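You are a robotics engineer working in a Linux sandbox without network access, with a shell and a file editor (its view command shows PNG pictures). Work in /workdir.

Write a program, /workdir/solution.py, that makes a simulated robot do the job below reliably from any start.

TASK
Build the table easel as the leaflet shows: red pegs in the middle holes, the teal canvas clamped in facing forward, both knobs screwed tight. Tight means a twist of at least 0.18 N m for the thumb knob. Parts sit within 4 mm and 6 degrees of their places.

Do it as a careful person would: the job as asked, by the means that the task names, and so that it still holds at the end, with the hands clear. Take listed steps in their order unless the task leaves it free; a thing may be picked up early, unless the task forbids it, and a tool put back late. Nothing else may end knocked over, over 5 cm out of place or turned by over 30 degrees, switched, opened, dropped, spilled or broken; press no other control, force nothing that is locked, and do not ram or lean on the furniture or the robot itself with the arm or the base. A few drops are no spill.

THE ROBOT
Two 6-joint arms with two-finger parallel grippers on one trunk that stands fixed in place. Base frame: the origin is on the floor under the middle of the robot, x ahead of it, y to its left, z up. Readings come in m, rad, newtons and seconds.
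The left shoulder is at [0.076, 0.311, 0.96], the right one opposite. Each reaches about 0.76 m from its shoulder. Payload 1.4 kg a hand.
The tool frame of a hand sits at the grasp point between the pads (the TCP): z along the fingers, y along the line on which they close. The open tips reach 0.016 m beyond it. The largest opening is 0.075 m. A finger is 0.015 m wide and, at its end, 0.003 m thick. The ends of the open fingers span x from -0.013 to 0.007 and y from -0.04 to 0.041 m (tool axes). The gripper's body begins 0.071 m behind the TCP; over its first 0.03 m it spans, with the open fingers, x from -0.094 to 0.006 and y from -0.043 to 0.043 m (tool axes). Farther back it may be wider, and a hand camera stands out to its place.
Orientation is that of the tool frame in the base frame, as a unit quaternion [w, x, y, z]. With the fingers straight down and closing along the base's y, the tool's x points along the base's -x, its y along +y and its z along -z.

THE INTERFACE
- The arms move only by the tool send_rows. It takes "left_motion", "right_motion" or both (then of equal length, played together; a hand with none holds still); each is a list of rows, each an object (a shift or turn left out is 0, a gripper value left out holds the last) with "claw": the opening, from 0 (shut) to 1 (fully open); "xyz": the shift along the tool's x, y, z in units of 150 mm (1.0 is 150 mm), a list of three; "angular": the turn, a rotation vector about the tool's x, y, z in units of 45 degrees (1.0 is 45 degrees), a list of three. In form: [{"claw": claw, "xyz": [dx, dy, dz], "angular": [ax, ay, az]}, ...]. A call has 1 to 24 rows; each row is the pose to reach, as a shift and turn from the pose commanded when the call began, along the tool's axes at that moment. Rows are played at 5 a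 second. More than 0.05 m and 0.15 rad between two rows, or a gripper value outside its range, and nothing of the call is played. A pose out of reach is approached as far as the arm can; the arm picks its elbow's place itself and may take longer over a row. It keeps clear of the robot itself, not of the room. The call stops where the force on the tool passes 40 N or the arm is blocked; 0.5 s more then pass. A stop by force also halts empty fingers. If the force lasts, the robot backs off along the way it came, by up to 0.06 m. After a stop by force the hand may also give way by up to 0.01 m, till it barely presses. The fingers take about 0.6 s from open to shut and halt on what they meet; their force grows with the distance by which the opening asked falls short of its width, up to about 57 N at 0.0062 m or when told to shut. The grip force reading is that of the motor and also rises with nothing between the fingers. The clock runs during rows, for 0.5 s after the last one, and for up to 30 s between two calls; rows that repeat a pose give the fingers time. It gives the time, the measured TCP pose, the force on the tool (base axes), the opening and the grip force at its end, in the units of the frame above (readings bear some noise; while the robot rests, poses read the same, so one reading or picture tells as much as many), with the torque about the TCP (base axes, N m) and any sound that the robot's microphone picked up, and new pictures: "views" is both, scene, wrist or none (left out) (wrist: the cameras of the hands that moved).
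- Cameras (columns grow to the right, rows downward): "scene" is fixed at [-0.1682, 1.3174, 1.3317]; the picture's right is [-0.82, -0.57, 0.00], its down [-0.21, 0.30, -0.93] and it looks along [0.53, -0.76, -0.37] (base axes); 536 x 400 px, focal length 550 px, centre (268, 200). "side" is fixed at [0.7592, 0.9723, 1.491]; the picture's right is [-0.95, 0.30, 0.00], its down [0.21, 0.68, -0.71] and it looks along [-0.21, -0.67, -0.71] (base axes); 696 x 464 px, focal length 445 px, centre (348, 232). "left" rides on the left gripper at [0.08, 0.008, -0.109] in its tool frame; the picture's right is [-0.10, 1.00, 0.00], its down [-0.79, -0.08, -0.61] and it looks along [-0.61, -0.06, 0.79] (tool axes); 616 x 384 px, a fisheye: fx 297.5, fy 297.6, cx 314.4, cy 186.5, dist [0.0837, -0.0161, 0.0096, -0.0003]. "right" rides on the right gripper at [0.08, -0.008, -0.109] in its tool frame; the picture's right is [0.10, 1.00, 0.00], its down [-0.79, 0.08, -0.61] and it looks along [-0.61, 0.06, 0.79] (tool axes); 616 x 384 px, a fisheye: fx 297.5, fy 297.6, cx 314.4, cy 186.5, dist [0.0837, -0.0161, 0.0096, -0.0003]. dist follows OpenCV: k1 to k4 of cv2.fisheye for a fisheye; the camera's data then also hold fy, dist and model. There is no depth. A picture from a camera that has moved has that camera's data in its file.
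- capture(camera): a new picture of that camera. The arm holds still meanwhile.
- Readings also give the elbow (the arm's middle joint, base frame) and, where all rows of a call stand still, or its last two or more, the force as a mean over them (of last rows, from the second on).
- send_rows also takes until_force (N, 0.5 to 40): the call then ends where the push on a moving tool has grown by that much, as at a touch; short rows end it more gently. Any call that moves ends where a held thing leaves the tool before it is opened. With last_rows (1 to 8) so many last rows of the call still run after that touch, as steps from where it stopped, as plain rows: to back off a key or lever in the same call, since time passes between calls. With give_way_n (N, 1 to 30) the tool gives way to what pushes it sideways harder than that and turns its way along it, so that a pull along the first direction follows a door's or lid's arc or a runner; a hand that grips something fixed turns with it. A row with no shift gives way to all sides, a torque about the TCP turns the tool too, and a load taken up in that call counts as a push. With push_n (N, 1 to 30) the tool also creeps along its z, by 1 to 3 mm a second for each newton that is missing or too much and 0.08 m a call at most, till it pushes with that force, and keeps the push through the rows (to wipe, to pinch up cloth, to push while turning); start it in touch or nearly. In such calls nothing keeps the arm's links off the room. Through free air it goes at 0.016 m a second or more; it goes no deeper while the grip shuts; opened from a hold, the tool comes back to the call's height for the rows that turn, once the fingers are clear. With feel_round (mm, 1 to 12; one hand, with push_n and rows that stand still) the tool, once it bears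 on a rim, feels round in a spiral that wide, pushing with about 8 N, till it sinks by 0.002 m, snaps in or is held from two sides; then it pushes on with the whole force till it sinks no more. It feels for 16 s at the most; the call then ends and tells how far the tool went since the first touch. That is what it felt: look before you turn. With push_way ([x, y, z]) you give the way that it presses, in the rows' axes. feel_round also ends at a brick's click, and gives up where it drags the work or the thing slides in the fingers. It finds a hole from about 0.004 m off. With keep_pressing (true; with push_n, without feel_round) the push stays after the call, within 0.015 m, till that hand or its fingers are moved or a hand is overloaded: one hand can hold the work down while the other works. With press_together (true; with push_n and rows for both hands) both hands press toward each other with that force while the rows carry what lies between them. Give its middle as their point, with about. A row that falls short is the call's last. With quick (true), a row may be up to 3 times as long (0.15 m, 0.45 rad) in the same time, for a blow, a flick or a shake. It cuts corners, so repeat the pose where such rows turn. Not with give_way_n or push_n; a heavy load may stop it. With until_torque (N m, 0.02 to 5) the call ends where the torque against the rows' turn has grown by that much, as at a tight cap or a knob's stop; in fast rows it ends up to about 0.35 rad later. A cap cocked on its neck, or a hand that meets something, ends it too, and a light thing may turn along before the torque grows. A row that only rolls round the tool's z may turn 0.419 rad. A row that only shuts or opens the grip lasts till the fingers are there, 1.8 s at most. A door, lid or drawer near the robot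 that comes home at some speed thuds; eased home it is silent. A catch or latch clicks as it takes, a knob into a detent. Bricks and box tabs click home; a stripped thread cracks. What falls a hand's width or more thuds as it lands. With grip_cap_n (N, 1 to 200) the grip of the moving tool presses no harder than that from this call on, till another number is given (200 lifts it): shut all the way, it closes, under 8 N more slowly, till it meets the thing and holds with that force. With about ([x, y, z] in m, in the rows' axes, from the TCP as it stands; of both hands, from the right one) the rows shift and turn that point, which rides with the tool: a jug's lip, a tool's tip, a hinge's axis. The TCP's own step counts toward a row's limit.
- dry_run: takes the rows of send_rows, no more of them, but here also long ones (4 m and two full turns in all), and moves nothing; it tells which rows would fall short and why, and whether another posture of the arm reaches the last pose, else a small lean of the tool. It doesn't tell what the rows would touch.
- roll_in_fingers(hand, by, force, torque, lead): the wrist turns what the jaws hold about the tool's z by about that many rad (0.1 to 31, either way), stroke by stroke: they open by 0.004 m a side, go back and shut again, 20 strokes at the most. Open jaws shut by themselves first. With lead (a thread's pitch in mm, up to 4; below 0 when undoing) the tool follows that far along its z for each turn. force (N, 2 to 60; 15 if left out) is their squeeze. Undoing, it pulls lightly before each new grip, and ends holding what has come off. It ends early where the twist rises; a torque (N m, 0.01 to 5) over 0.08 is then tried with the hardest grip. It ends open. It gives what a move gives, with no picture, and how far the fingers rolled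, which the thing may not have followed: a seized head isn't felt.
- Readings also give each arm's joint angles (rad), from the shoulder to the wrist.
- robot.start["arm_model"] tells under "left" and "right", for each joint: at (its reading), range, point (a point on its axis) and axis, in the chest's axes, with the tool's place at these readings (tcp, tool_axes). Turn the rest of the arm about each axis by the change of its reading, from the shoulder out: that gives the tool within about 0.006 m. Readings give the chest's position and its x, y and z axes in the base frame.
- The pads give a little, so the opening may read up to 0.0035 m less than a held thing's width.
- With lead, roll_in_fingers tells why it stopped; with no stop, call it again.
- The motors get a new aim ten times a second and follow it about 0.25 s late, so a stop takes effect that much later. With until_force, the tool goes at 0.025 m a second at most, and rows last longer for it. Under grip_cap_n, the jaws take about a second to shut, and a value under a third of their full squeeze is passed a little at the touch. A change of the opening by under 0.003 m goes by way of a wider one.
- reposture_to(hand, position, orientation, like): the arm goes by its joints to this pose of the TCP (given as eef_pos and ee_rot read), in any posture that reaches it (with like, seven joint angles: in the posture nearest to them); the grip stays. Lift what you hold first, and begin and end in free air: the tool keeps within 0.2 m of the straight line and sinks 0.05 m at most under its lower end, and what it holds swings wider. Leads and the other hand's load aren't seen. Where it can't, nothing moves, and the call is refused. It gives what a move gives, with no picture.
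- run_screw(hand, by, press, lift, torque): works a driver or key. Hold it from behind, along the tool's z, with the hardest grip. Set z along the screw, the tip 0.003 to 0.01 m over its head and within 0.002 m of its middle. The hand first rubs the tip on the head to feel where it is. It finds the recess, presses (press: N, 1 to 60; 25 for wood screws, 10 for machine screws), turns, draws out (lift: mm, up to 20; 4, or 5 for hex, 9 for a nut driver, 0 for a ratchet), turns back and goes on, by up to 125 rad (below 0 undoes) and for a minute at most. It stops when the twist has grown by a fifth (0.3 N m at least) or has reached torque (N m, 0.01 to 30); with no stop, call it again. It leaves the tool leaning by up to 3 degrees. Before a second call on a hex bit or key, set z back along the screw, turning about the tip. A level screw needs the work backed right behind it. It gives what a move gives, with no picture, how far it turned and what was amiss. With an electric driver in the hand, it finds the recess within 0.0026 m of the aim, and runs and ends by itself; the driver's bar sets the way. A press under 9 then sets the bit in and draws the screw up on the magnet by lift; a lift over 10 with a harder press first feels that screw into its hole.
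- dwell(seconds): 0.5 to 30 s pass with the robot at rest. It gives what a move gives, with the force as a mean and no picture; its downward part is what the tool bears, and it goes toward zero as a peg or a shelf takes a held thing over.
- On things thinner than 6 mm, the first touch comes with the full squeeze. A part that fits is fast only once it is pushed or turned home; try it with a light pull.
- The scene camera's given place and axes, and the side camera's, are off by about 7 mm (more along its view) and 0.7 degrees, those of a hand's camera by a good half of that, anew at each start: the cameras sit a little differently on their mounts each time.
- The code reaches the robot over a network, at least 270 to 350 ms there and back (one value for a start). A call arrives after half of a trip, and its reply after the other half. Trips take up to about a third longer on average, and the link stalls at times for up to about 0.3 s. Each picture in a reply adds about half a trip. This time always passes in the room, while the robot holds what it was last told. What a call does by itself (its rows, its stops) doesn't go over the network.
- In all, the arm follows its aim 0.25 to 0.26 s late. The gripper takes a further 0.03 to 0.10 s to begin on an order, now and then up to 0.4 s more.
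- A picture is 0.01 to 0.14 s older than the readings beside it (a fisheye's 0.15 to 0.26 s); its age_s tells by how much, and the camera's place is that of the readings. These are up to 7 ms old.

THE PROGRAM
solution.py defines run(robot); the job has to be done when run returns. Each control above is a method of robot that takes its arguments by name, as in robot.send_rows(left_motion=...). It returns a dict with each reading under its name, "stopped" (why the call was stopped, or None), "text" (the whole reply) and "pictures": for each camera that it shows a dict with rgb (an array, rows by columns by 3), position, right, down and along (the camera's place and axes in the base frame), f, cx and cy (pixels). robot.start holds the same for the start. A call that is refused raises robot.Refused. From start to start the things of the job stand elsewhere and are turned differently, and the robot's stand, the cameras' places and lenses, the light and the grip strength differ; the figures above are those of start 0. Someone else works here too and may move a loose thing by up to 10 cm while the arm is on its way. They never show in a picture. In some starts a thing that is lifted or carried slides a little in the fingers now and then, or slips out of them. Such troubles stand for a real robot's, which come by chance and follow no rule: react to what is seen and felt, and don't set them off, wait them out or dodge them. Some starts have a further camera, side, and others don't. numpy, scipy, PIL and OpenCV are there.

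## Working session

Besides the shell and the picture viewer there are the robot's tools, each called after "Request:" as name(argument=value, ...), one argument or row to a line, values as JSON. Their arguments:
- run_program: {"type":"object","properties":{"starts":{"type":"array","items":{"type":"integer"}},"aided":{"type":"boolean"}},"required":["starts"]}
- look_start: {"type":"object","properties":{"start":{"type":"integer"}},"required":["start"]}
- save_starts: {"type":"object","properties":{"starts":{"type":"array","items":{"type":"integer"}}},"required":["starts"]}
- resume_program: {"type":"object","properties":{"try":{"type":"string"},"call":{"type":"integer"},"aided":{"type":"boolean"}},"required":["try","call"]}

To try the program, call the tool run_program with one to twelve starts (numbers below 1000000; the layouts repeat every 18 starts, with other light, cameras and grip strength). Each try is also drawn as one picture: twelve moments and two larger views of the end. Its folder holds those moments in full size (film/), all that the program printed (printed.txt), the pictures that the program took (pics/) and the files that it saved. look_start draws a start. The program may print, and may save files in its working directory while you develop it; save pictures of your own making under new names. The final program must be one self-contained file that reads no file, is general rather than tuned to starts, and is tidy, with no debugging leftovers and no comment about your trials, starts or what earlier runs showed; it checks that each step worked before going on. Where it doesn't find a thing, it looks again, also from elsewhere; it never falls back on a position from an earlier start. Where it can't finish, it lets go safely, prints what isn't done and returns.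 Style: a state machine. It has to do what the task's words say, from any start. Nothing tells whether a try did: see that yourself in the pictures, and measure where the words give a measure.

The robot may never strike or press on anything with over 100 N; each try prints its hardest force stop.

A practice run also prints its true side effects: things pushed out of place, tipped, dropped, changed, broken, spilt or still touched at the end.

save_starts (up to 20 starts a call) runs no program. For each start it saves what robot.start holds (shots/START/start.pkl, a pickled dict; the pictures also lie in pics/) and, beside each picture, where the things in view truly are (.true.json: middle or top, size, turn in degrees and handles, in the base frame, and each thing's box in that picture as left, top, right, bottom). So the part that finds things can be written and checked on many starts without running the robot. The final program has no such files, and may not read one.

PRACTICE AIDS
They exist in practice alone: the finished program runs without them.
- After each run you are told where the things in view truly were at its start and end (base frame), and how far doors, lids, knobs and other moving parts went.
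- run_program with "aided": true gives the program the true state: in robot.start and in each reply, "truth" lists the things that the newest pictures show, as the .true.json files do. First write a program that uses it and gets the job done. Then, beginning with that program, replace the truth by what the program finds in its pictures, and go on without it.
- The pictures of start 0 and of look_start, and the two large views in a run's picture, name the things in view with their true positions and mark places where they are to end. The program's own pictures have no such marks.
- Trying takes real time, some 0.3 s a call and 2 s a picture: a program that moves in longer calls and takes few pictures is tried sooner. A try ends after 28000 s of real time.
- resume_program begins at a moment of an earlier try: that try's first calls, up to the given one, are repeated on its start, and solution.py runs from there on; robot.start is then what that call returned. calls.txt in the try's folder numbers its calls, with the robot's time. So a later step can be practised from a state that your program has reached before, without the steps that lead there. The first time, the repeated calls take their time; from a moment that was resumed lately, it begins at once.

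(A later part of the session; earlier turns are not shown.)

```bash
cd /workdir && cat src/h_plans.py
```

```text
from g_survey import *

# ---------------------------------------------------------------- where to take hold of the parts

TIP_REACH, TIP_HALF_WIDTH = 0.0154, 0.0065
LIFT = 0.04
HOVER = 0.018
CELL = 0.0025
BLOCK_SHIFT, BLOCK_TURN = 0.043, rad(26)
SKEWS = rad((8, 16, 24))
FIXED = ("peg block", "canvas block", "canvas", "leaflet")
EASEL_HEIGHT = 0.29
LINK_PIECE = Shape([turned((LINK_RADIUS, -LINK_RADIUS), (LINK_RADIUS, LINK_RADIUS))[::2]])


class Grasp:
    """The tool's pose in a part's frame, the part's width there, and how unwelcome it is."""

    def __init__(self, T, width, cost):
        self.T, self.width, self.cost = T, width, cost


def grasps(point, closing, up, tilts, below, width, cost=0.0):
    """Grasps of a point from above, tilted about the closing line, with the fingertips reaching
    so far below the point."""
    found = []
    for tilt in rad(tilts):
        z = -up * np.cos(tilt) + np.cross(closing, up) * np.sin(tilt)
        ahead = min((below - TIP_HALF_WIDTH * abs(np.sin(tilt))) / np.cos(tilt), TIP_REACH)
        found += [Grasp(frame(point + z * (ahead - TIP_REACH), z, s * closing), width,
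                        cost + 0.02 * tilt ** 2) for s in BOTH]
    return found


def edge_grasps(tilt, height):
    """Grasps of the canvas by the strips that stand out beside the uprights."""
    found = []
    for side, s in itertools.product(BOTH, BOTH):
        z = vec(-side * np.cos(tilt), 0, -np.sin(tilt))
        tip = vec(side * (0.0635 + TIP_HALF_WIDTH * np.sin(tilt)), 0, height)
        found.append(Grasp(frame(tip - TIP_REACH * z, z, s * EY), 0.016, 0.03 * tilt))
    return found


def corner_grasps(x, tilt):
    """Grasps of a runner of the foot by the corner that stands out behind the back bar; they
    slip off more easily than others."""
    z = vec(0, -np.sin(tilt), -np.cos(tilt))
    return [Grasp(frame(vec(x, 0.0926, 0.027) - (TIP_REACH + 0.0035) * z, z, s * EX), 0.028, 0.3)
            for s in BOTH]


TILTS = (-52, -45, -35, -20, 0, 20, 35, 45, 52)
SOME_TILTS = (-45, -22, 0, 22, 45)
CORNER_GRASPS = [g for x in (-0.099, 0.099) for tilt in (25, 38, 50) for g in corner_grasps(x, rad(tilt))]
GRASPS = {
    "upright": [g for z in (0.07, 0.085, 0.105, 0.13)
                for g in grasps(vec(0, 0, z), EX, EY, (-45, -30, -15, 0, 15, 30), 0.005, 0.020,
                                2 * abs(z - 0.085))],
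    "peg": (grasps(vec(0, 0, 0.0095), EX, EY, TILTS, 0.0055, 0.014)
            + grasps(vec(0, 0, -0.002), EZ, EY, (0, 20, 35, 45, 52), 0.0055, 0.036, 0.2)
            + grasps(vec(0, 0, 0.009), EX, EZ, (0, 15, 30, 45), 0.0055, 0.014)),
    "ledge": [g for x in (-0.11, -0.095, -0.08, -0.04, 0, 0.04, 0.08, 0.095, 0.11)
              for g in grasps(vec(x, 0, 0.007), EY, EZ, TILTS, 0.0055, 0.058, abs(x))],
    "canvas": [g for tilt in (0, 15, 30, 45, 60, 75, 90) for z in (0.06, 0.086)[tilt > 45:]
               for g in edge_grasps(rad(tilt), z)],
    "clamp": [g for x in (-0.055, -0.035, -0.015, 0, 0.015, 0.035, 0.055)
              for g in grasps(vec(x, 0, 0.010), EY, EZ, TILTS, 0.008, 0.048, 2 * abs(x))],
    "rail": [g for x in (0, 0.025, 0.05)
             for g in grasps(vec(x, 0, 0.006), EY, EZ, TILTS, 0.005, 0.022, 3 * x)],
    "knob": grasps(vec(0, 0, 0.012), EY, EZ, (0, 15, 25, 35, 45, 52), 0.007, 0.0275),
    "cup": grasps(vec(0, 0, 0.022), EY, EZ, (0, 20, 35, 45, 52), 0.006, 0.038),
    "foot": ([g for x in (-0.05, 0, 0.05)
              for g in grasps(vec(x, 0.0776, 0.02), EY, EZ, SOME_TILTS, 0.015, 0.030, abs(x) + 0.03)]
             + [g for x in (-0.099, 0.099) for y in (-0.088, 0.035)
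                for g in grasps(vec(x, y, 0.02), EX, EZ, SOME_TILTS, 0.012, 0.028, 0.1)]
             + CORNER_GRASPS
             + [Grasp(BAR @ g.T, g.width, g.cost)
                for g in grasps(vec(0, 0, -0.015), EY, EZ, SOME_TILTS[1:-1], 0.02, 0.038)]),
}


# The shut fingertips just before the lower half of a peg's head.
POKE_GAP = 0.005
POKES = [Grasp(shift(0, -0.007 - 0.012 * rise, 0.016 + POKE_GAP) @ turn(EX, -rise) @ turn(EY, np.pi + aside)
               @ turn(EZ, roll) @ shift(0, 0, -TIP_REACH), 0.0, 0.3 * aside ** 2)
         for aside, rise, roll in rad(list(itertools.product((-36, -18, 0, 18, 36), (-8, 0, 7), (0, 90, 180))))]


def grasps_at(place):
    return POKES if place.covered else GRASPS[place.kind]


def opening_for(width, room_each_side):
    """The opening that leaves so much room round something this wide; shut jaws stay shut."""
    return min(width + 2 * room_each_side, FULL_OPENING) * (width > 0.002)


def ease(spare):
    """What it is worth that the joints keep this far from their limits; below 0: not feasible."""
    return np.where(spare > 0.04, 0.3 + 0.7 * np.tanh(spare / 0.2), -1.0)


def nominal_spare(hand, poses):
    """The room that the joints have at these poses of the tool, leaving the arm's errors aside."""
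    return joint_room(*inverse(hand, poses))


class Hold:
    """A way for an arm to hold a part: a grasp, the part's spin in it, and what it is worth.
    The hand comes in against its way."""

    def __init__(self, arm, grasp, spin, worth, skew=0.0):
        self.arm, self.grasp, self.spin, self.worth, self.skew = arm, grasp, spin, worth, skew
        self.T, self.gap, self.way = spin @ grasp.T, FAR, EZ

    def opening(self, room_each_side):
        return opening_for(self.grasp.width + 0.025 * abs(self.skew), room_each_side)


def best_worth(holds):
    return max((hold.worth for hold in holds), default=-1.0)


def reachable_holds(arm, kind, choices, path):
    """The holds, best first, with which the arm can follow this path of the part."""
    if not choices:
        return []
    tools = SPINS[kind] @ np.array([g.T for g in choices])[:, None]
    Q, spare = arm.solve(np.array(path)[:, None, None] @ tools)
    worth = ease(spare.min(0)) - 0.03 * (Q[0, ..., 4:] ** 2).sum(-1)
    holds = [Hold(arm, choices[i], SPINS[kind][j], worth[i, j] - choices[i].cost)
             for i, j in np.argwhere(worth > 0)]
    return sorted(holds, key=lambda hold: -hold.worth)


def skewed_holds(arm, kind, choices, T, skew):
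    """Holds with the jaws askew on a lying part, which turns into line as they shut."""
    holds, up = [], T[2, :3]
    for grasp in choices:
        spin = SPINS[kind][np.argmin((T @ SPINS[kind] @ grasp.T)[:, 2, 2]
                                     + np.abs((T @ SPINS[kind] @ grasp.T)[:, 2, 1]))]
        for spin in SPINS[kind] if len(SPINS[kind]) == 2 else [spin]:
            pivot = apply(spin @ grasp.T, 0.01 * EZ)
            spin = shift(*pivot) @ turn(up, skew) @ shift(*-pivot) @ spin
            worth = ease(arm.solve(np.array(pick_path(T)) @ spin @ grasp.T)[1].min())
            if worth > 0:
                holds.append(Hold(arm, grasp, spin, worth - grasp.cost - 0.8 * abs(skew), skew))
    return holds


def off(T, distance):
    """The pose of a part that is drawn back from T along its own z axis."""
    return T @ shift(0, 0, distance)


def laid_flat(body, T):
    """The pose nearest to T in which the body lies on the table."""
    lying = LYING[body.kind]
    options = [T @ spin @ inv(lying) for spin in SPINS[body.kind]]
    best = max(options, key=lambda option: option[2, 2])
    level = turn(EZ, np.arctan2(best[1, 0] - best[0, 1], best[0, 0] + best[1, 1])) @ lying
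    offset = apply(T, body.shape.middle) - apply(level, body.shape.middle)
    return moved(level, vec(offset[0], offset[1], TABLE_Z))


def pick_path(T, way=EZ):
    return [moved(T, z * way) for z in (0, 0.012, LIFT)]


def level_tools(kind, grasp):
    """The tool's poses for this grasp that come from above, with level jaws, as the part lies."""
    tools = SPINS[kind] @ grasp.T
    vertical = (LYING[kind] @ tools)[:, 2]
    return tools[(np.abs(vertical[:, 1]) < 0.2) & (vertical[:, 2] < 0.1)]


def fit_path(place, seat):
    return [off(seat, d) for d in np.linspace(place.drop, place.entry + HOVER, 3 + int(place.entry / 0.04))]


def fitting_tools(place, earlier):
    """The grasps that can be had from the table, each with the tool's poses in the foot's frame
    at which it leaves the hand clear of the easel all the way in."""
    standing = shift(0, 0, TABLE_Z)
    easel = [(SHAPES["foot"], standing)] + [(SHAPES[p.kind], standing @ p.local) for p in earlier]
    found = []
    for grasp in grasps_at(place):
        tools, opening = SPINS[place.kind] @ grasp.T, opening_for(grasp.width, 0.007)
        lying = standing @ LYING[place.kind] @ shift(0, 0, 0.006 * (place.kind == "canvas"))
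        if not place.covered and hand_gaps(lying @ tools, opening, [], True).max() < 0.003:
            continue
        for T in fit_path(place, standing @ place.local):
            tools = tools[hand_gaps(T @ tools, opening, easel) > 0.002] if len(tools) else tools
        found += [(grasp, place.local @ tool, off(place.local, place.entry + HOVER) @ tool)
                  for tool in tools[::1 + len(tools) // 7]]
    return found


def fitting_worth(arm, tools, feet):
    """For each pose of the foot, the worth of the best of these tools for the arm."""
    spare = np.minimum(*(arm.solve(feet[:, None] @ np.array([tool[k] for tool in tools]))[1] for k in (1, 2)))
    return (ease(spare) - [tool[0].cost for tool in tools]).max(1)


def placed_as(bodies):
    return [(body.shape, body.pose) for body in bodies]


def thinned(points, cell=0.012):
    """One of the points for each small cell of space."""
    return points[np.unique(np.round(points / cell), axis=0, return_index=True)[1]]


def clearance_map(placed):
    """Over a grid on the table, the distance to the nearest of these placed shapes."""
    free = np.ones((480, 800), np.uint8)
    for shape, T in placed:
        for solid in shape.solids:
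            cells = (apply(T, solid.corners)[:, 1::-1] + vec(0.9, 0)) / CELL
            cv2.fillConvexPoly(free, cv2.convexHull(np.round(cells).astype(np.int32)), 0)
    return cv2.distanceTransform(free, cv2.DIST_L2, 5) * CELL


def clearance_at(grid, x, y):
    return grid[np.clip(np.round(x / CELL).astype(int), 0, len(grid) - 1),
                np.clip(np.round((y + 0.9) / CELL).astype(int), 0, grid.shape[1] - 1)]


def homeness(block, poses):
    """Above 0 for the poses that are near enough to where a block stood at first."""
    E = inv(block.home) @ poses
    return np.minimum(1 - np.linalg.norm(E[..., :2, 3], axis=-1) / BLOCK_SHIFT,
                      1 - np.arcsin(np.minimum(np.abs(E[..., 1, 0]), 1)) / BLOCK_TURN)


def swept_by(hold, path):
    """The room that the hand takes along a part's path, and the arm at its start, as (shape, pose)."""
    balls = link_balls(*hold.arm.links(hold.arm.solve(path[0] @ hold.T)[0])[1:])
    return ([(shape, T @ hold.T) for T in path for shape in (jaws(50), PALM, CAMERA)]
            + [(LINK_PIECE, shift(*ball)) for ball in balls if ball[2] < TABLE_Z + EASEL_HEIGHT + LINK_RADIUS])


class Planner:
    """Chooses arms, grasps and spots on the table. Holds that have failed are worth less. The
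    more often a body was found too crowded to be picked up, the closer the hand may cut it."""

    def __init__(self, belief):
        self.belief, self.failed, self.crowded = belief, collections.Counter(), collections.Counter()

    def clear_holds(self, holds, body, path, least_gap, ignored=()):
        """Those of the holds that keep the hand clear of all else along the part's path; each
        is charged for coming close."""
        rest = self.belief.placed([body, *ignored, *self.belief.arms.values()])
        own = [(b.shape, path[0] @ inv(body.pose) @ b.pose) for b in self.belief.bodies
               if b is body or b.parent is body]
        found, groups = [], {}
        daring = min(self.crowded[body], 3) * (body.parent is None and np.allclose(path[0], body.pose))
        for hold in holds:
            groups.setdefault((hold.arm, hold.opening(0.007)), []).append(hold)
        for (arm, opening), group in groups.items():
            tips = lowest(jaws(round(opening * 1000)), path[0] @ np.array([hold.T for hold in group]))
            group = [hold for hold, z in zip(group, tips) if z > -0.0015]
            for T in path:
                if not group:
                    break
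                Q = arm.solve(T @ np.array([hold.T for hold in group]))[0]
                gaps = Room(arm, opening, rest + own * (T is path[0])).gaps(Q, True)
                for hold, gap in zip(group, gaps):
                    hold.gap = min(gap, hold.gap)
                group = [hold for hold in group if hold.gap > least_gap - 0.002 * daring]
            for hold in group:
                hold.worth -= 60 * max(0.0065 - hold.gap, 0) / (1 + daring) + 0.25 * self.failed[body, arm, hold.grasp]
            found += group
        return sorted(found, key=lambda hold: -hold.worth)

    def holds_along(self, body, path, least_gap, choices=None, arms=None, ignored=()):
        holds = [hold for arm in arms or self.belief.arms.values()
                 for hold in reachable_holds(arm, body.kind, choices or GRASPS[body.kind], path)]
        return self.clear_holds(holds, body, path, least_gap, ignored)

    def picks(self, body, T, **options):
        """The ways to pick the body up, or to set it down, at the pose T."""
        return self.holds_along(body, pick_path(T), 0.003, **options)

    def fittings(self, body, place, least_gap=0.0008, **options):
        """The ways to hold the body while it goes into its place."""
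        seat = self.belief.foot.pose @ place.local
        return self.holds_along(body, fit_path(place, seat), least_gap, **{"choices": grasps_at(place), **options})

    def all_picks(self, body, ignored=()):
        """The ways to pick the body up where it is; if none is easy, also those with the jaws askew."""
        picks = self.picks(body, body.pose, ignored=ignored)
        if body.pose[2, 2] > 0.9 and body.kind in ROUND or best_worth(picks) > 0.7 and body.kind != "canvas":
            return picks
        choices = [grasp for grasp in GRASPS[body.kind] if grasp.width == GRASPS[body.kind][0].width]
        holds = [hold for arm in self.belief.arms.values() for skew in SKEWS for s in BOTH
                 for hold in skewed_holds(arm, body.kind, choices, body.pose, s * skew)]
        picks += self.clear_holds(holds, body, pick_path(body.pose), 0.003, ignored)
        block = self.belief.block_under(body)
        for pick in picks if block else []:
            pick.worth -= self.harm(block, body.pose @ pick.T @ inv(body.pose @ pick.grasp.T) @ block.pose)
        return sorted(picks, key=lambda hold: -hold.worth)

    def harm(self, block, T):
        """How bad it is if a block is turned to this pose, away from its place or toward loose parts."""
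        gaps = [shape_gap(block.shape, np.array([block.pose, T]), b.shape, b.pose, 0.05) for b in self.movable(block)]
        crowding = max(before - after for before, after in gaps)
        return np.clip(0.25 - homeness(block, T), 0, 0.3) + 0.3 * (homeness(block, T) < 0) + np.clip(40 * crowding, 0, 0.4)

    def movable(self, body):
        """The things on the table, other than this body, that may be put elsewhere."""
        return [b for b in self.belief.bodies if b is not body and b.parent is None and b.kind not in FIXED]

    def blockers(self, body, hold, path):
        """The movable things that stand in the way of a hold along the body's path."""
        Q = hold.arm.solve(np.array(path) @ hold.T)[0]
        return [other for other in self.movable(body) if Room(
            hold.arm, hold.opening(0.007), [(b.shape, b.pose) for b in self.belief.bodies
                                            if b is other or b.parent is other]).gaps(Q, True).min() < hold.gap - 1e-4]

    def any_hold(self, kind):
        return [Hold(arm, grasp, np.eye(4), 1.0) for arm in self.belief.arms.values() for grasp in GRASPS[kind]]

    @staticmethod
    def pairs(picks, ends):
        """Picks that suit one of the holds at the other end, best first, with what both are worth."""
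        best = {(hold.arm, hold.grasp): hold.worth for hold in ends[::-1]}
        found = [(min(pick.worth, best[pick.arm, pick.grasp]) + 0.2 * (pick.worth + best[pick.arm, pick.grasp]), pick)
                 for pick in picks if (pick.arm, pick.grasp) in best]
        return sorted(found, key=lambda item: -item[0])

    def free_spots(self, body, keep_out):
        """Poses at which the body would lie on the table with room all round, and that room."""
        random, table, count = self.belief.random, self.belief.table, int(2000 + 1e5 * body.shape.radius)
        poses = np.tile(np.eye(4), (count, 1, 1))
        poses[:, :3, :3] = axis_turns(2, random.uniform(-np.pi, np.pi, count))
        poses[:, :3, 3] = random.uniform((0.22, -0.45, TABLE_Z), (0.72, 0.7, TABLE_Z), (count, 3))
        poses[:count // 10] = laid_flat(body, body.last_rest) @ inv(LYING[body.kind]) @ np.array(
            [flat(*random.normal(0, 0.01, 2), 0, random.normal(0, 0.1)) for _ in range(count // 10)])
        poses[:, 2, 3] = TABLE_Z
        poses = poses @ LYING[body.kind]
        grid = clearance_map(self.belief.placed([body, *self.belief.arms.values()]))
        for point in thinned(body.shape.probes):
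            points = poses[:, :3] @ np.r_[point, 1]
            poses = poses[(table.depth(points) < -0.025) & (clearance_at(grid, *points.T[:2]) > 0.01)]
        poses = poses[:1500]
        room = np.full(len(poses), 0.05)
        for shape, T in self.belief.placed([body]) + list(keep_out):
            room = np.minimum(room, shape_gap(body.shape, poses, shape, T, 0.05))
            poses, room = poses[room > 0.012], room[room > 0.012]
        return poses, room

    @staticmethod
    def reach_at(kind, spots, holds):
        """For each spot, the worth of the best of these holds there, by the arms' reach alone."""
        worth = np.full(len(spots), -1.0)
        best = {(hold.arm, hold.grasp): hold.worth for hold in holds[::-1]}
        for (arm, grasp), value in best.items():
            tools = level_tools(kind, grasp)
            if len(tools):
                spare = nominal_spare(arm.hand, spots[:, None] @ tools).max(1)
                worth = np.maximum(worth, np.minimum(ease(spare) - grasp.cost, value))
        return worth

    def stopover(self, body, picks, uses, keep_out=()):
        """A pick and a spot on the table from which the body can be taken up again with one of
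        the holds that are of use, as (worth, pick, spot); None if there is none."""
        spots, room = self.free_spots(body, keep_out)
        worth = np.minimum(self.reach_at(body.kind, spots, picks), self.reach_at(body.kind, spots, uses))
        far = np.linalg.norm(spots[:, :3, 3] - body.pose[:3, 3], axis=1)
        found, choices = [], list({hold.grasp: None for hold in picks + uses})
        edge = np.maximum(self.belief.table.depth(spots[:, :3, 3]) + 0.125, 0)
        safety = 4 * room - (6 if body.kind == "peg" else 2) * edge
        merit = np.where(worth > 0, worth + safety - 0.1 * far, -np.inf)
        for _ in range(min(40, np.sum(worth > 0))):
            k = np.argmax(merit)
            there, merit[k] = self.picks(body, spots[k], choices=choices), -np.inf
            before, after = self.pairs(picks, there), self.pairs(there, uses)
            if before and after:
                found.append((min(before[0][0], after[0][0]) + safety[k] - 0.2, before[0][1], spots[k]))
            else:
                merit -= 0.05 * (np.linalg.norm(spots[:, :3, 3] - spots[k, :3, 3], axis=1) < 0.04)
            if len(found) == 4:
                break
        return max(found, key=lambda item: item[0], default=None)
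```

```bash
cd /workdir && cat src/c_parts.py
```

```text
from b_shapes import *

# ---------------------------------------------------------------- the parts, in metres

TABLE_Z = 0.74
LEAN = rad(12)
POST_X = 0.05
POST_LENGTH, STUD_END, MIDDLE_HOLE = 0.2455, 0.267, 0.070
MORTISE_DEPTH = 0.0378
CUP_X, CANVAS_X = 0.106, 0.076

# The top of the foot's cross bar, with z along the uprights and y to the back.
BAR = shift(0, -0.0132, 0.0548) @ turn(EX, -LEAN)
ON_SIDE = turn(EX, np.pi / 2)
BOTH = (-1, 1)

SHAPES = {
    "foot": Shape(
        [slab(0.028, 0.205, 0, 0.034, x=s * 0.099) for s in BOTH]
        + [slab(0.174, 0.030, 0.007, 0.027, y=0.0776), apply(BAR, slab(0.170, 0.038, -0.044, 0))],
        [(apply(BAR, oblong(0.0204, 0.0144, 0, s * POST_X)), BAR[:3, 2]) for s in BOTH]),
    "upright": Shape(
        [slab(0.020, 0.014, 0, 0.234),
         np.vstack([oblong(0.020, 0.014, 0.234), oblong(0.012, 0.0075, POST_LENGTH)]),
         turned((0.0026, POST_LENGTH), (0.0026, STUD_END - 0.003), (0.0008, STUD_END))],
        [(apply(shift(0, 0, MIDDLE_HOLE + k * 0.02) @ ON_SIDE, circle(0.0033, s * 0.007, sides=12)),
          -s * EY) for s in BOTH for k in (-1, 0, 1)]),
    "peg": Shape([turned((0.007, 0), (0.007, 0.016)),
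                  turned((0.0015, -0.02), (0.0029, -0.016), (0.0029, 0))]),
    "ledge": Shape(
        [slab(0.262, 0.058, 0, 0.014), slab(0.152, 0.005, 0.014, 0.020, y=-0.020)],
        [(oblong(0.0213, 0.015, 0.014, s * POST_X, 0.014), EZ) for s in BOTH]
        + [(circle(0.0165, 0.014, s * CUP_X, -0.001, 32), EZ) for s in BOTH]),
    "canvas": Shape([slab(2 * CANVAS_X, 0.016, 0, 0.102)]),
    "clamp": Shape(
        [slab(0.140, 0.048, 0.004, 0.017), slab(0.140, 0.005, 0, 0.004, y=-0.0215)],
        [(oblong(0.021, 0.015, 0.017, s * POST_X, 0.009), EZ) for s in BOTH]),
    "rail": Shape([slab(0.140, 0.022, 0, 0.012)],
                  [(circle(0.0036, 0.012, s * POST_X, 0, 12), EZ) for s in BOTH]),
    "knob": Shape([turned((0.0078, 0), (0.0078, 0.005)),
                   turned((0.0136, 0.005), (0.0136, 0.0175), (0.009, 0.0193), (0.003, 0.020))]),
    "cup": Shape([turned((0.0135, 0), (0.0157, 0.003), (0.0157, 0.013)),
                  turned((0.019, 0.013), (0.019, 0.028))], plain_above=0.02),
    "peg block": Shape([slab(0.084, 0.032, 0, 0.026)]),
    "canvas block": Shape([slab(0.176, 0.060, 0, 0.026)]),
    "leaflet": Shape([[(s * 0.21, y, z) for s in BOTH
                       for y, z in ((-0.0965, 0), (0.045, 0.265), (0.048, 0.263), (-0.093, 0))]]),
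}
PAINTING = Shape([slab(0.1504, 0.0002, 0.0008, 0.1012, y=-0.008)])

# How each part lies on the table, and the turns about its z axis that leave it the same.
LYING = {kind: np.eye(4) for kind in SHAPES}
LYING.update(upright=shift(0, 0, 0.007) @ ON_SIDE, peg=shift(0, 0, 0.007) @ ON_SIDE)
SYMMETRY = {"upright": 2, "rail": 2, "peg": 24, "knob": 24, "cup": 24}
SPINS = {kind: np.array([turn(EZ, 2 * np.pi * k / SYMMETRY.get(kind, 1))
                         for k in range(SYMMETRY.get(kind, 1))]) for kind in SHAPES}
ROUND = ("peg", "knob", "cup")


THREADED = ("ledge", "clamp", "rail")


class Place:
    """Where a part belongs, in the foot's frame. It goes in along its own -z, first meets the
    easel at the distance entry from there, and slides the distance drop by its own weight.
    A covered part lies under the ledge, where it can be pushed but not gripped."""

    def __init__(self, kind, x, y, z, entry, turned_by=np.eye(4)):
        self.kind, self.entry, self.drop = kind, entry, 0.004 * (kind == "cup")
        self.local = BAR @ shift(x, y, z - MORTISE_DEPTH) @ turned_by
        self.body, self.done, self.covered = None, False, False


def leaflet_steps():
    """The places in the leaflet's order, step by step."""
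    shelf = MIDDLE_HOLE + 0.021
    return [[Place("upright", s * POST_X, 0, 0, MORTISE_DEPTH) for s in BOTH],
            [Place("peg", s * POST_X, -0.007, MIDDLE_HOLE, 0.020, ON_SIDE) for s in BOTH],
            [Place("ledge", 0, -0.014, shelf - 0.014, STUD_END - shelf + 0.014)],
            [Place("canvas", 0, -0.016, shelf, 0.006)],
            [Place("clamp", 0, -0.009, shelf + 0.098, STUD_END - shelf - 0.098)],
            [Place("rail", 0, 0, POST_LENGTH, STUD_END - POST_LENGTH)],
            [Place("knob", s * POST_X, 0, POST_LENGTH + 0.012, STUD_END - POST_LENGTH - 0.012)
             for s in BOTH],
            [Place("cup", s * CUP_X, -0.015, shelf - 0.014, 0.014) for s in BOTH]]


SEATS = {step[0].kind: step[0].local for step in leaflet_steps()}


def overlap(kind, T):
    """How far a part at this pose on the foot would be sunk into the parts that bear or guide it."""
    middle = SHAPES[kind].middle
    x, y, z = apply(inv(SEATS[kind]) @ T, middle) - middle
    return max(-z, np.hypot(x, y) * (kind in THREADED))


# A finger by its cross-sections: level along the tool's z, thickness, back edge.
FINGER_LEVELS = ((0.0154, 0.0024, -0.0067), (-0.0117, 0.0073, -0.0266),
                 (-0.0494, 0.023, -0.084), (-0.063, 0.0231, -0.098))
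FINGER_FRONT, FULL_OPENING, EMPTY = 0.006, 0.0749, 0.004


def finger_shape(side):
    a, b, c, d = (np.array([(x, y, z) for x in (FINGER_FRONT, back) for y in (0, side * thick)])
                  for z, thick, back in FINGER_LEVELS)
    return Shape([np.vstack([a, b]), np.vstack([b, c, d])], crease=np.pi)


FINGERS = {side: finger_shape(side) for side in BOTH}
PALM = Shape([box(-0.094, 0.007, -0.045, 0.045, -0.105, -0.067),
              turned((0.033, -0.20), (0.033, -0.105))[::2] + vec(-0.044, 0, 0)])
CAMERA = Shape([np.vstack([box(0.076, 0.088, -0.024, 0.024, -0.142, -0.093),
                           box(0.065, 0.103, -0.024, 0.024, -0.128, -0.109)]),
                box(-0.02, 0.07, -0.014, 0.014, -0.132, -0.110)])
TRUNK = Shape([box(-0.12, 0.155, -0.40, 0.40, 0.80, 0.95)])


@functools.cache
def jaws(opening):
    """Both fingers as one shape, at an opening in whole millimetres."""
    return Shape([solid.corners + s * opening / 2000 * EY
                  for s in BOTH for solid in FINGERS[s].solids], crease=np.pi)
```

```bash
cd /workdir && grep -v "^ adv\|^== CHOOSE\|^   cand\|^   plan\|^   at\|^ ring" runs/027_start181/log.txt | cut -c1-250 | awk '/call 2[3-9][0-9] /{f=1} f' | head -75
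```

```text
== CHECK upright 1 call 234 t 482 cpu 51
  misplacement upright [   0.7    9.8   21.5] 4.6
  look l 236 foo 0.92/106 lea 0.78/85 led 0.90/47 upr 0.72/177 upr 0.77/54
  look r 239 foo 0.85/132 lea 0.64/81 upr 0.71/178 upr 0.89/120 cla 0.75/60 kno 1.00/10
  misplacement upright [   0.6   10.6   22.0] 4.9
  look l 244 lea 0.65/114 upr 0.69/154 upr 0.96/124 can 0.99/12 can 0.84/45
  look l 246 foo 0.83/42 lea 0.61/111 upr 0.68/157 upr 0.96/117 can 0.96/4 can 0.77/43
  grip miss [  -1.5   -0.4    0.9   -0.1   -0.4   -0.1]
  opening 19.4
  look r 251 foo 0.89/156 lea 0.72/32 upr 0.64/103 upr 0.95/53 can 0.99/64 can 0.76/51 cla 0.99/39 cup 0.80/28 peg 0.78/24
  look l 252 foo 0.79/51 lea 0.65/105 upr 0.65/92 upr 0.97/119 can 0.71/43
  look r 253 foo 0.89/157 lea 0.69/32 upr 0.65/103 upr 0.96/53 can 0.99/64 can 0.77/51 cla 1.00/39 cup 0.91/28 peg 0.80/24
seen [   0.2   -1.3   21.7   -4.7   -0.1   -1.1] [([0.518, 0.208, 0.886], 96.0, 163), ([0.536, 0.109, 0.888], -84.0, 13)]
  look l 257 foo 0.86/59 lea 0.68/111 led 1.00/8 upr 0.64/92 upr 1.00/119 can 0.74/40
  look r 258 foo 0.88/161 lea 0.74/32 upr 0.65/84 upr 0.96/53 can 0.98/62 can 0.77/52 cla 0.98/40 cup 0.81/28 peg 0.84/23
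seen [   0.4    0.2   21.5    2.3    0.1   -0.1] [([0.53, 0.209, 0.889], 97.0, 170), ([0.536, 0.109, 0.888], -84.0, 13)]
  look l 262 foo 0.83/61 lea 0.66/94 upr 0.65/93 upr 1.00/122 can 0.75/38
  look r 263 foo 0.88/162 lea 0.75/31 upr 0.65/86 upr 0.98/53 can 0.99/62 can 0.77/52 cla 0.96/43 cup 0.76/28 peg 0.77/24
seen [   0.1    0.2   21.0    2.2    0.6   -0.1] [([0.529, 0.21, 0.889], 97.0, 170), ([0.536, 0.109, 0.888], -83.0, 13)]
  look l 267 foo 0.84/53 lea 0.65/88 upr 0.68/99 upr 1.00/122 can 0.74/35
  look r 268 foo 0.88/164 lea 0.77/30 upr 0.63/88 upr 0.97/53 can 0.99/62 can 0.77/52 cla 0.96/44 cup 0.81/28 peg 0.81/23
seen [   0.3   -0.3   20.9    1.4    0.3    0.4] [([0.527, 0.21, 0.889], 97.0, 170), ([0.536, 0.109, 0.888], -83.0, 13)]
  look l 272 foo 0.78/45 lea 0.65/107 upr 0.82/161 upr 0.95/120 can 0.94/5 can 0.78/42
  look r 273 foo 0.87/162 lea 0.70/32 upr 0.78/165 upr 0.98/53 can 0.99/62 can 0.77/52 cla 0.96/44 cup 0.70/28 peg 0.83/23
released [  -0.2   -0.6   21.2   -4.4    1.2   -0.2] [([0.517, 0.21, 0.886], 96.0, 163), ([0.536, 0.109, 0.888], -83.0, 13)] [([0.537, 0.16, 0.769], 97.0, 0)]
== CHECK upright 1 call 273 t 564 cpu 56
  misplacement upright [   2.7    9.7   20.7] 4.6
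  look l 275 foo 0.93/135 lea 0.75/95 upr 0.71/172 upr 0.86/12
  look r 277 foo 0.84/149 lea 0.64/71 upr 0.71/177 upr 0.96/85 cla 0.82/26
  misplacement upright [   2.7    9.5   22.2] 4.6
== SWEEP peg 2 call 277 t 576 cpu 58
  far []
== FETCH peg 2 call 277 t 576 cpu 58
  fetch peg -1.00 False
== ARRANGE peg 2 call 277 t 576 cpu 58
   way 25 [ 506.8  261.5] -25 2 []
  slide left 57 10 of 25
  look l 281 foo 0.06/131 lea 0.16/70 led 0.02/28 upr 0.00/74
  look l 282 foo 0.01/97 lea 0.29/81 led 0.05/29 upr 0.01/63
Trouble while trying to slide the easel to where the hands can work on it: the foot is not where it was
== RECOVER peg 2 call 282 t 602 cpu 71
== SEARCH peg 2 call 284 t 607 cpu 71
  look l 286 foo 0.87/170 lea 0.89/46 upr 0.94/20
  look r 290 foo 0.91/143 lea 0.71/125 upr 0.68/18 upr 0.86/51 can 0.95/14 cla 0.99/86
  look l 294 foo 0.90/147 lea 0.66/90 led 0.95/102 upr 0.77/44 upr 0.92/79
  search foot True [ 552.5  141.5  769.4]  [([0.531, 0.161, 0.769], 99.0, 0)]
== SWEEP peg 2 call 294 t 637 cpu 76
  far []
== FETCH peg 2 call 294 t 637 cpu 76
  fetch peg -1.00 False
== ARRANGE peg 2 call 294 t 637 cpu 76
   way 27 [ 552.5  246.4] -3 2 []
  slide left 57 10 of 27
  look l 296 foo 0.07/113 lea 0.23/79 led 0.02/32 upr 0.03/49
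  look l 297 foo 0.18/107 lea 0.28/83 led 0.05/31 upr 0.03/59
Trouble while trying to slide the easel to where the hands can work on it: the foot is not where it was
== RECOVER peg 2 call 297 t 654 cpu 88
== SEARCH peg 2 call 299 t 660 cpu 88
  look l 301 foo 0.74/139 lea 0.75/67 upr 0.26/15
  look r 304 foo 0.90/135 lea 0.73/94 upr 0.80/10 upr 0.95/58 cla 0.99/52 rai 0.86/5 cup 1.00/4
  look l 307 foo 0.94/136 lea 0.83/82 led 0.84/75 upr 0.59/36 upr 0.99/18
  search foot True [ 543.3  143.3  769.3]  [([0.526, 0.162, 0.769], 101.0, 0)]
== SWEEP peg 2 call 307 t 688 cpu 92
  far []
== FETCH peg 2 call 307 t 688 cpu 93
  fetch peg 0.64 False
  take peg 0.64 right 18 skew 0 [ 419.6  -31.3  747.0]
  look r 310 foo 0.95/51 lea 0.61/67 can 0.94/90 cla 0.92/18 peg 0.90/127 cup 0.92/28 peg 0.94/34
  look r 312 foo 0.90/50 lea 0.62/54 can 0.95/61 cla 0.80/35 peg 0.87/134 cup 0.87/28 peg 0.95/35 kno 0.80/10
  grip miss [  -4.4   -0.3   -0.1    0.2   -0.9    0.1]
  opening 34.4
  look r 319 foo 0.85/50 lea 0.60/59 can 0.93/73 can 0.51/5 cla 0.84/28 peg 0.91/129 cup 0.86/28 peg 0.91/27
  in hand change [   0.2   -0.7    0.2   -0.3    0.5    0.0]
  look r 321 foo 0.85/170 cla 0.86/123 rai 0.90/102 peg 0.94/27
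  look r 327 foo 0.84/168 cla 0.87/121 rai 0.89/95 peg 0.96/32
```

View /workdir/runs/027_start181/film.png

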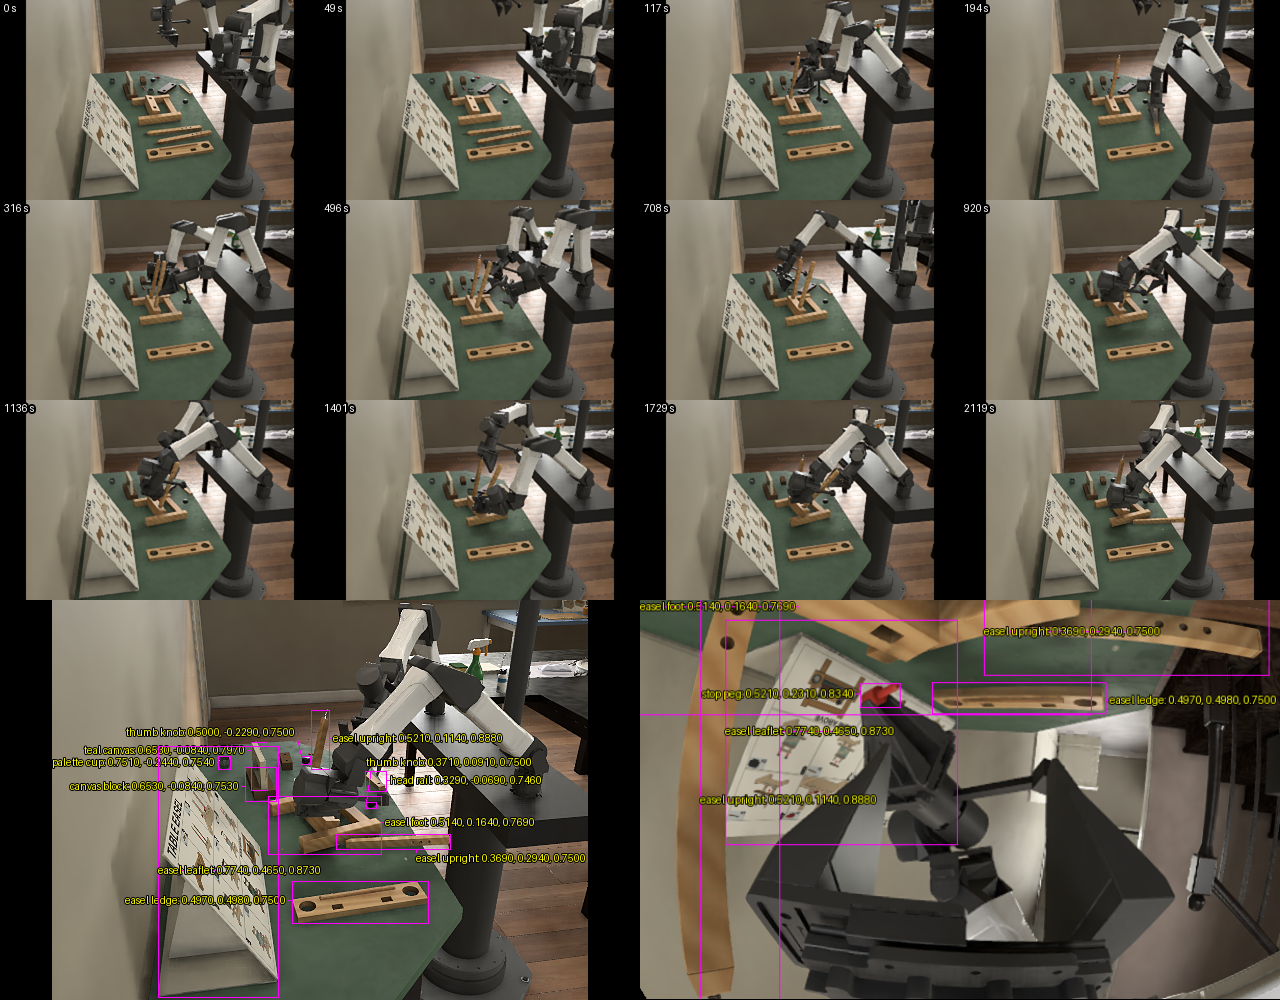

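```bash
cd /workdir && grep -v "^ adv\|^== CHOOSE\|^   plan\|^   at\|^ ring" runs/027_start181/log.txt | cut -c1-230 | awk '/call 5[5-9] |call 6[0-9] /{f=1} f' | head -70; grep -h "moved? upright" runs/02[567]_*/log.txt | sed 's/np.float64//g' | cut -c1-200 | head -30
```

```text
== CHECK upright 0 call 59 t 131 cpu 26
  misplacement upright [  -0.3    1.6    0.2] 0.8
  misplacement upright [  -0.3    1.6    0.2] 0.8
== SWEEP upright 1 call 59 t 131 cpu 26
  far []
== FETCH upright 1 call 59 t 131 cpu 26
  fetch upright 0.99 False
  take upright 0.52 left 21 skew 0 [ 360.4  338.7  747.0]
  look l 63 foo 0.80/134 lea 0.64/78 led 0.97/140 upr 0.00/160 upr 0.96/79
   cand upright 0.60 0.91 138 [ 410.5  381.8  747.0] 102.0
   cand upright 0.60 0.73 107 [ 671.8  436.8  747.0] -78.0
   cand upright 0.59 0.85 104 [ 635.8  428.8  747.0] -78.0
   cand upright 0.59 0.78 117 [ 374.5  373.8  747.0] 102.0
   cand upright 0.57 0.80 94 [ 611.8  424.8  747.0] -78.0
   cand upright 0.57 0.75 101 [ 350.5  369.8  747.0] 102.0
   cand upright 0.57 0.80 95 [ 591.8  420.8  747.0] -78.0
   cand upright 0.57 0.78 83 [ 330.5  365.8  747.0] 102.0
   cand upright 0.60 0.79 116 [ 434.0  386.7  747.0] 102.0
   cand upright 0.60 0.64 98 [ 695.3  441.7  747.0] -78.0
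   cand upright 0.60 0.91 138 [ 422.2  384.2  747.0] 102.0
   cand upright 0.60 0.64 102 [ 683.5  439.2  747.0] -78.0
   cand upright 0.60 0.91 138 [ 410.5  381.8  747.0] 102.0
   cand upright 0.60 0.74 106 [ 671.8  436.8  747.0] -78.0
   cand upright 0.60 0.84 130 [ 398.8  379.3  747.0] 102.0
   cand upright 0.60 0.82 110 [ 660.0  434.3  747.0] -78.0
   cand upright 0.60 0.84 128 [ 387.0  376.8  747.0] 102.0
   cand upright 0.60 0.93 104 [ 648.3  431.8  747.0] -78.0
  moved? upright (np.float64(99.89743606506131), np.float64(104.90276677896134)) (np.float64(2.528805322949579e-06), np.float64(159.9378907541652)) [ 648.3  431.8  747.0]
Trouble while trying to pick up the next part: the upright has been moved
== RECOVER upright 1 call 63 t 145 cpu 28
== FETCH upright 1 call 63 t 145 cpu 28
  fetch upright 0.99 False
  take upright 1.04 left 16 skew 0 [ 420.2  389.8  747.0]
  look l 65 foo 0.95/58 lea 0.74/112 led 0.95/87 upr 0.76/108
  look l 67 foo 0.95/56 lea 0.75/95 led 0.94/100 upr 0.79/112
  grip miss [  -1.3    1.1   -0.2   -0.2   -0.4   -0.1]
  opening 19.0
  look l 71 foo 0.96/57 lea 0.71/93 led 0.96/111 upr 0.77/84
  in hand change [  -0.5   -1.6   -0.5   -0.9    0.3   -0.1]
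  look l 73 foo 0.83/84 lea 0.87/39 led 0.97/44 upr 0.76/78
  look l 79 foo 0.87/90 lea 0.93/35 led 0.98/68 upr 0.78/111
== FETCH upright 1 call 79 t 177 cpu 30
  fetch upright 0.99 False
  take upright 1.30 left 15 skew 0 
  look l 82 foo 0.95/91 upr 0.78/166
  look l 84 foo 0.96/87 upr 0.78/175
  grip miss [  -1.2   -0.2    0.1    0.0   -0.0    0.0]
  opening 19.0
  look l 88 foo 0.94/106 upr 0.68/104
  in hand change [  -0.1    1.1   -0.0    0.2    0.0   -0.0]
== FIT upright 1 call 88 t 196 cpu 30
  look l 90 foo 0.85/13 lea 0.70/112 upr 0.68/105 upr 0.98/128 can 0.99/20 can 0.83/47
  look r 93 foo 0.71/105 lea 0.49/81 upr 0.74/115 upr 0.95/83 can 0.95/46 can 0.83/30 cup 0.93/16
  look l 95 foo 0.96/31 lea 0.66/110 upr 0.65/104 upr 0.99/127 can 0.95/12 can 0.80/40
  look r 96 foo 0.73/99 lea 0.50/79 upr 0.74/105 upr 0.93/85 can 0.95/46 can 0.84/29 cup 0.94/16
lined [  -0.2   -1.0    8.2   -0.2   -0.1   -0.4] bias [   3.9    1.5    1.3   -1.4   -2.8    0.1]
 in [   1.2    2.2   33.1    0.5   -0.1    0.0]
  look l 99 foo 0.85/52 lea 0.68/116 upr 0.64/92 upr 1.00/118 can 0.72/38
  look r 100 foo 0.76/92 lea 0.46/79 upr 0.73/97 upr 0.96/86 can 0.95/46 can 0.82/28 cup 0.92/16
seen [   0.4    0.0   26.9    0.4    0.1   -0.0] [([0.533, 0.209, 0.892], 95.0, 168), ([0.54, 0.109, 0.888], -86.0, 13)]
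  entered upright 0 [   0.4    0.0]
  look l 105 foo 0.87/57 lea 0.71/112 upr 0.63/91 upr 1.00/118 can 0.71/38
  look r 106 foo 0.68/94 lea 0.44/78 upr 0.75/94 upr 0.96/87 can 0.94/45 can 0.82/26 cup 0.95/16
seen [   0.3   -0.1   22.8    1.0   -0.0   -0.4] [([0.535, 0.208, 0.889], 95.0, 169), ([0.54, 0.109, 0.888], -86.0, 13)]
  look l 110 foo 0.91/56 lea 0.65/105 upr 0.64/91 upr 1.00/118 can 0.70/38
  look r 111 foo 0.78/95 lea 0.49/77 upr 0.75/96 upr 0.94/88 can 0.94/45 can 0.81/28 cup 0.89/16
seen [   0.2   -0.0   22.4    1.9    0.1   -0.2] [([0.536, 0.209, 0.889], 96.0, 170), ([0.54, 0.109, 0.888], -85.0, 13)]
  look l 115 foo 0.88/59 lea 0.65/100 upr 0.64/94 upr 1.00/121 can 0.69/37
  look r 116 foo 0.73/93 lea 0.44/77 upr 0.76/97 upr 0.95/88 can 0.96/45 can 0.81/27 cup 0.93/16
seen [   0.1    0.6   22.0    2.3    0.1    0.0] [([0.536, 0.209, 0.889], 96.0, 170), ([0.54, 0.109, 0.888], -85.0, 13)]
  moved? upright ((86.94244715093815), (91.92)) ((0.03761844599773176), (166.3503078572809)) [ 338.4  386.3  747.0]
  moved? upright ((52.09613619208523), (105.47999999999999)) ((62.853793914629115), (144.14305668783902)) [ 370.7 -114.8  747.0]
  moved? upright ((67.03914777643591), (139.12)) ((71.1829270389457), (160.0)) [ 553.3 -384.2  747.0]
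  moved? upright ((73.39610488153241), (153.41655650371212)) ((71.23133373706791), (159.0)) [ 534.2 -355.2  747.0]
  moved? upright ((48.458071160413546), (97.32)) ((48.14092241815923), (123.0)) [ 382.9 -147.7  747.0]
  moved? upright ((69.19272881709678), (120.29236980060918)) ((68.47026451841536), (131.31852039828374)) [ 535.5 -359.4  747.0]
  moved? upright ((67.01756525988766), (112.0)) ((69.8226379521252), (137.14028838461616)) [ 369.0 -114.1  747.0]
  moved? upright ((75.53166482340299), (126.84)) ((76.3971636299571), (142.16000000000003)) [ 531.9 -353.0  747.0]
  moved? upright ((69.44146647435947), (112.36)) ((70.44447211819917), (131.52)) [ 532.2 -353.9  747.0]
  moved? upright ((60.10941678527752), (117.62590296834526)) ((38.56193298027627), (129.70555538339684)) [ 338.3 -172.1  747.0]
  moved? upright ((64.37694010098474), (125.0)) ((68.73684710688447), (143.0)) [ 332.4 -170.4  747.0]
  moved? upright ((90.70458865418595), (94.12)) ((71.32692800118689), (104.76)) [ 393.7  222.6  747.0]
  moved? upright ((45.688361448395824), (56.52)) ((40.437905016553486), (70.28)) [ 242.1  440.7  747.0]
  moved? upright ((99.89743606506131), (104.90276677896134)) ((2.528805322949579e-06), (159.9378907541652)) [ 648.3  431.8  747.0]
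```

```bash
cd /workdir && grep -v "^ adv\|^== CHOOSE\|^   plan\|^   at\|^ ring\|^== SWEEP\|  far" runs/027_start182/log.txt | cut -c1-230 | awk '/call 60[0-9] |call 61[0-9] /{f=1} f' | head -90
```

```text
== FETCH knob 8 call 609 t 1364 cpu 126
  fetch knob 0.96 False
  take knob 1.34 left 9 skew 0 
  look l 613 can 0.98/137 peg 0.96/54 kno 0.69/43
   cand knob 0.88 0.64 42 [ 509.3 -165.4  740.0] 0.0
  look l 615 can 0.98/122 peg 0.98/44 kno 0.63/41
   cand knob 0.81 0.44 41 [ 515.2 -169.3  740.0] 0.0
   cand knob 0.81 0.43 40 [ 515.2 -169.3  740.0] -20.0
   cand knob 0.81 0.40 40 [ 515.2 -169.3  740.0] -10.0
   cand knob 0.81 0.40 40 [ 515.2 -169.3  740.0] 10.0
   cand knob 0.81 0.43 39 [ 515.2 -169.3  740.0] 20.0
  grip miss [   0.9   -1.5    0.9   -0.0   -0.0    0.2]
  opening 26.9
  look l 620 can 0.97/128 peg 0.90/35 kno 0.74/25
  in hand change [  -0.6   -0.2    1.1    0.1    1.6   -0.0]
== FIT knob 8 call 620 t 1393 cpu 127
Trouble while trying to put the held part into its place: the jaws are empty: the knob has slipped out
== RECOVER knob 8 call 622 t 1397 cpu 127
== SEARCH knob 8 call 622 t 1397 cpu 127
  look l 624 foo 0.82/52 lea 0.80/81 led 0.83/32 can 0.98/78 cup 0.99/27
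  look r 627 foo 0.99/12 lea 0.68/116 led 0.90/35 can 0.94/116 can 1.00/12 kno 0.00/31
  look r 629 foo 0.82/15 lea 0.72/58 can 0.98/75 cup 1.00/24
   cand knob 0.79 0.69 59 [ 488.0 -106.2  740.0] 0.0
  search knob True [ 487.4 -104.9  750.0]  [([0.474, -0.103, 0.75], 152.0, 180), ([0.685, -0.293, 0.75], 129.0, 0)]
  misplacement canvas [   0.4    0.4   -1.2] 1.4
  misplacement canvas [   0.4    0.4   -1.2] 1.4
== FETCH knob 8 call 629 t 1416 cpu 130
  fetch knob 0.97 False
  take knob 1.30 left 11 skew 0 
  look l 633 can 0.95/126 kno 0.51/43
   cand knob 0.54 0.34 43 [ 493.0 -112.0  740.0] 0.0
   cand knob 0.54 0.33 41 [ 493.0 -112.0  740.0] -20.0
   cand knob 0.54 0.30 43 [ 493.0 -112.0  740.0] -10.0
   cand knob 0.54 0.32 42 [ 493.0 -112.0  740.0] 10.0
   cand knob 0.54 0.46 43 [ 493.0 -112.0  740.0] 20.0
  moved? knob (np.float64(22.272678489408914), np.float64(43.919999999999995)) (np.float64(23.197011787814834), np.float64(44.499999999999986)) [ 493.0 -112.0  740.0]
  look l 635 can 0.95/125 peg 0.95/39 kno 0.38/39
   cand knob 0.50 0.11 34 [ 508.7 -133.6  740.0] 0.0
   cand knob 0.43 0.37 39 [ 488.7 -109.6  740.0] 0.0
   cand knob 0.50 0.10 35 [ 508.7 -133.6  740.0] -20.0
   cand knob 0.50 0.11 34 [ 508.7 -133.6  740.0] -10.0
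   cand knob 0.50 0.11 35 [ 508.7 -133.6  740.0] 10.0
   cand knob 0.50 0.11 37 [ 508.7 -133.6  740.0] 20.0
   cand knob 0.43 0.37 38 [ 488.7 -109.6  740.0] -20.0
   cand knob 0.43 0.36 38 [ 488.7 -109.6  740.0] -10.0
   cand knob 0.43 0.37 37 [ 488.7 -109.6  740.0] 10.0
   cand knob 0.43 0.37 39 [ 488.7 -109.6  740.0] 20.0
  grip miss [   1.1    0.1   -1.1   -0.1    0.1    0.1]
  opening 25.6
  look l 639 can 0.94/122 kno 0.23/28
  in hand change [   0.0    0.0    0.0    0.0    0.0    0.0]
Trouble while trying to pick up the next part: the knob does not sit in the fingers as it should
== RECOVER knob 8 call 643 t 1450 cpu 132
== SEARCH knob 8 call 643 t 1450 cpu 132
  look r 648 foo 0.91/81 lea 0.89/38 led 0.92/83 upr 0.97/4 can 0.98/70 can 0.72/13
  look l 653 
  look r 657 cup 0.94/13
   cand knob 0.86 0.94 54 [ 486.4 -105.8  740.0] 0.0
  search knob True [ 486.7 -105.5  750.0]  [([0.475, -0.102, 0.75], 152.0, 180), ([0.685, -0.293, 0.75], 129.0, 0)]
  misplacement canvas [   0.4    0.4   -1.2] 1.4
  misplacement canvas [   0.4    0.4   -1.2] 1.4
== FETCH knob 8 call 657 t 1494 cpu 134
  fetch knob 0.85 False
  take knob 1.21 left 7 skew 0 
  look l 661 can 0.97/114 kno 0.69/42
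   cand knob 0.67 0.66 42 [ 490.1 -108.1  740.0] 0.0
  look l 663 can 0.97/111 peg 0.94/38 kno 0.59/44
   cand knob 0.62 0.54 44 [ 490.2 -107.8  740.0] 0.0
  grip miss [   2.7    1.4    1.9   -0.1    0.0   -0.2]
  opening 26.3
  look l 669 can 0.94/127 kno 0.37/28
  in hand change [   0.0    0.0    0.0    0.0    0.0    0.0]
Trouble while trying to pick up the next part: the knob does not sit in the fingers as it should
== RECOVER knob 8 call 673 t 1532 cpu 136
== SEARCH knob 8 call 673 t 1532 cpu 136
  look r 677 lea 0.66/88 can 0.98/73
  look l 681 peg 0.95/57 cup 0.99/11 kno 0.80/29
  look r 685 
   cand knob 0.85 0.88 72 [ 490.8 -107.4  740.0] 0.0
  search knob True [ 491.5 -105.4  750.0]  [([0.479, -0.102, 0.75], 152.0, 180), ([0.685, -0.293, 0.75], 129.0, 0)]
  misplacement canvas [   0.4    0.4   -1.2] 1.4
  misplacement canvas [   0.4    0.4   -1.2] 1.4
== FETCH knob 8 call 685 t 1572 cpu 138
  fetch knob 0.72 False
  take knob 0.99 left 9 skew 0 
  look l 689 can 0.96/127 peg 0.93/41 kno 0.56/42
   cand knob 0.66 0.51 42 [ 494.3 -107.0  740.0] 0.0
  look l 691 can 0.96/120 peg 0.95/40 kno 0.47/41
   cand knob 0.41 0.16 39 [ 502.3 -116.9  740.0] 0.0
   cand knob 0.36 0.45 42 [ 480.3  -96.9  740.0] 0.0
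```

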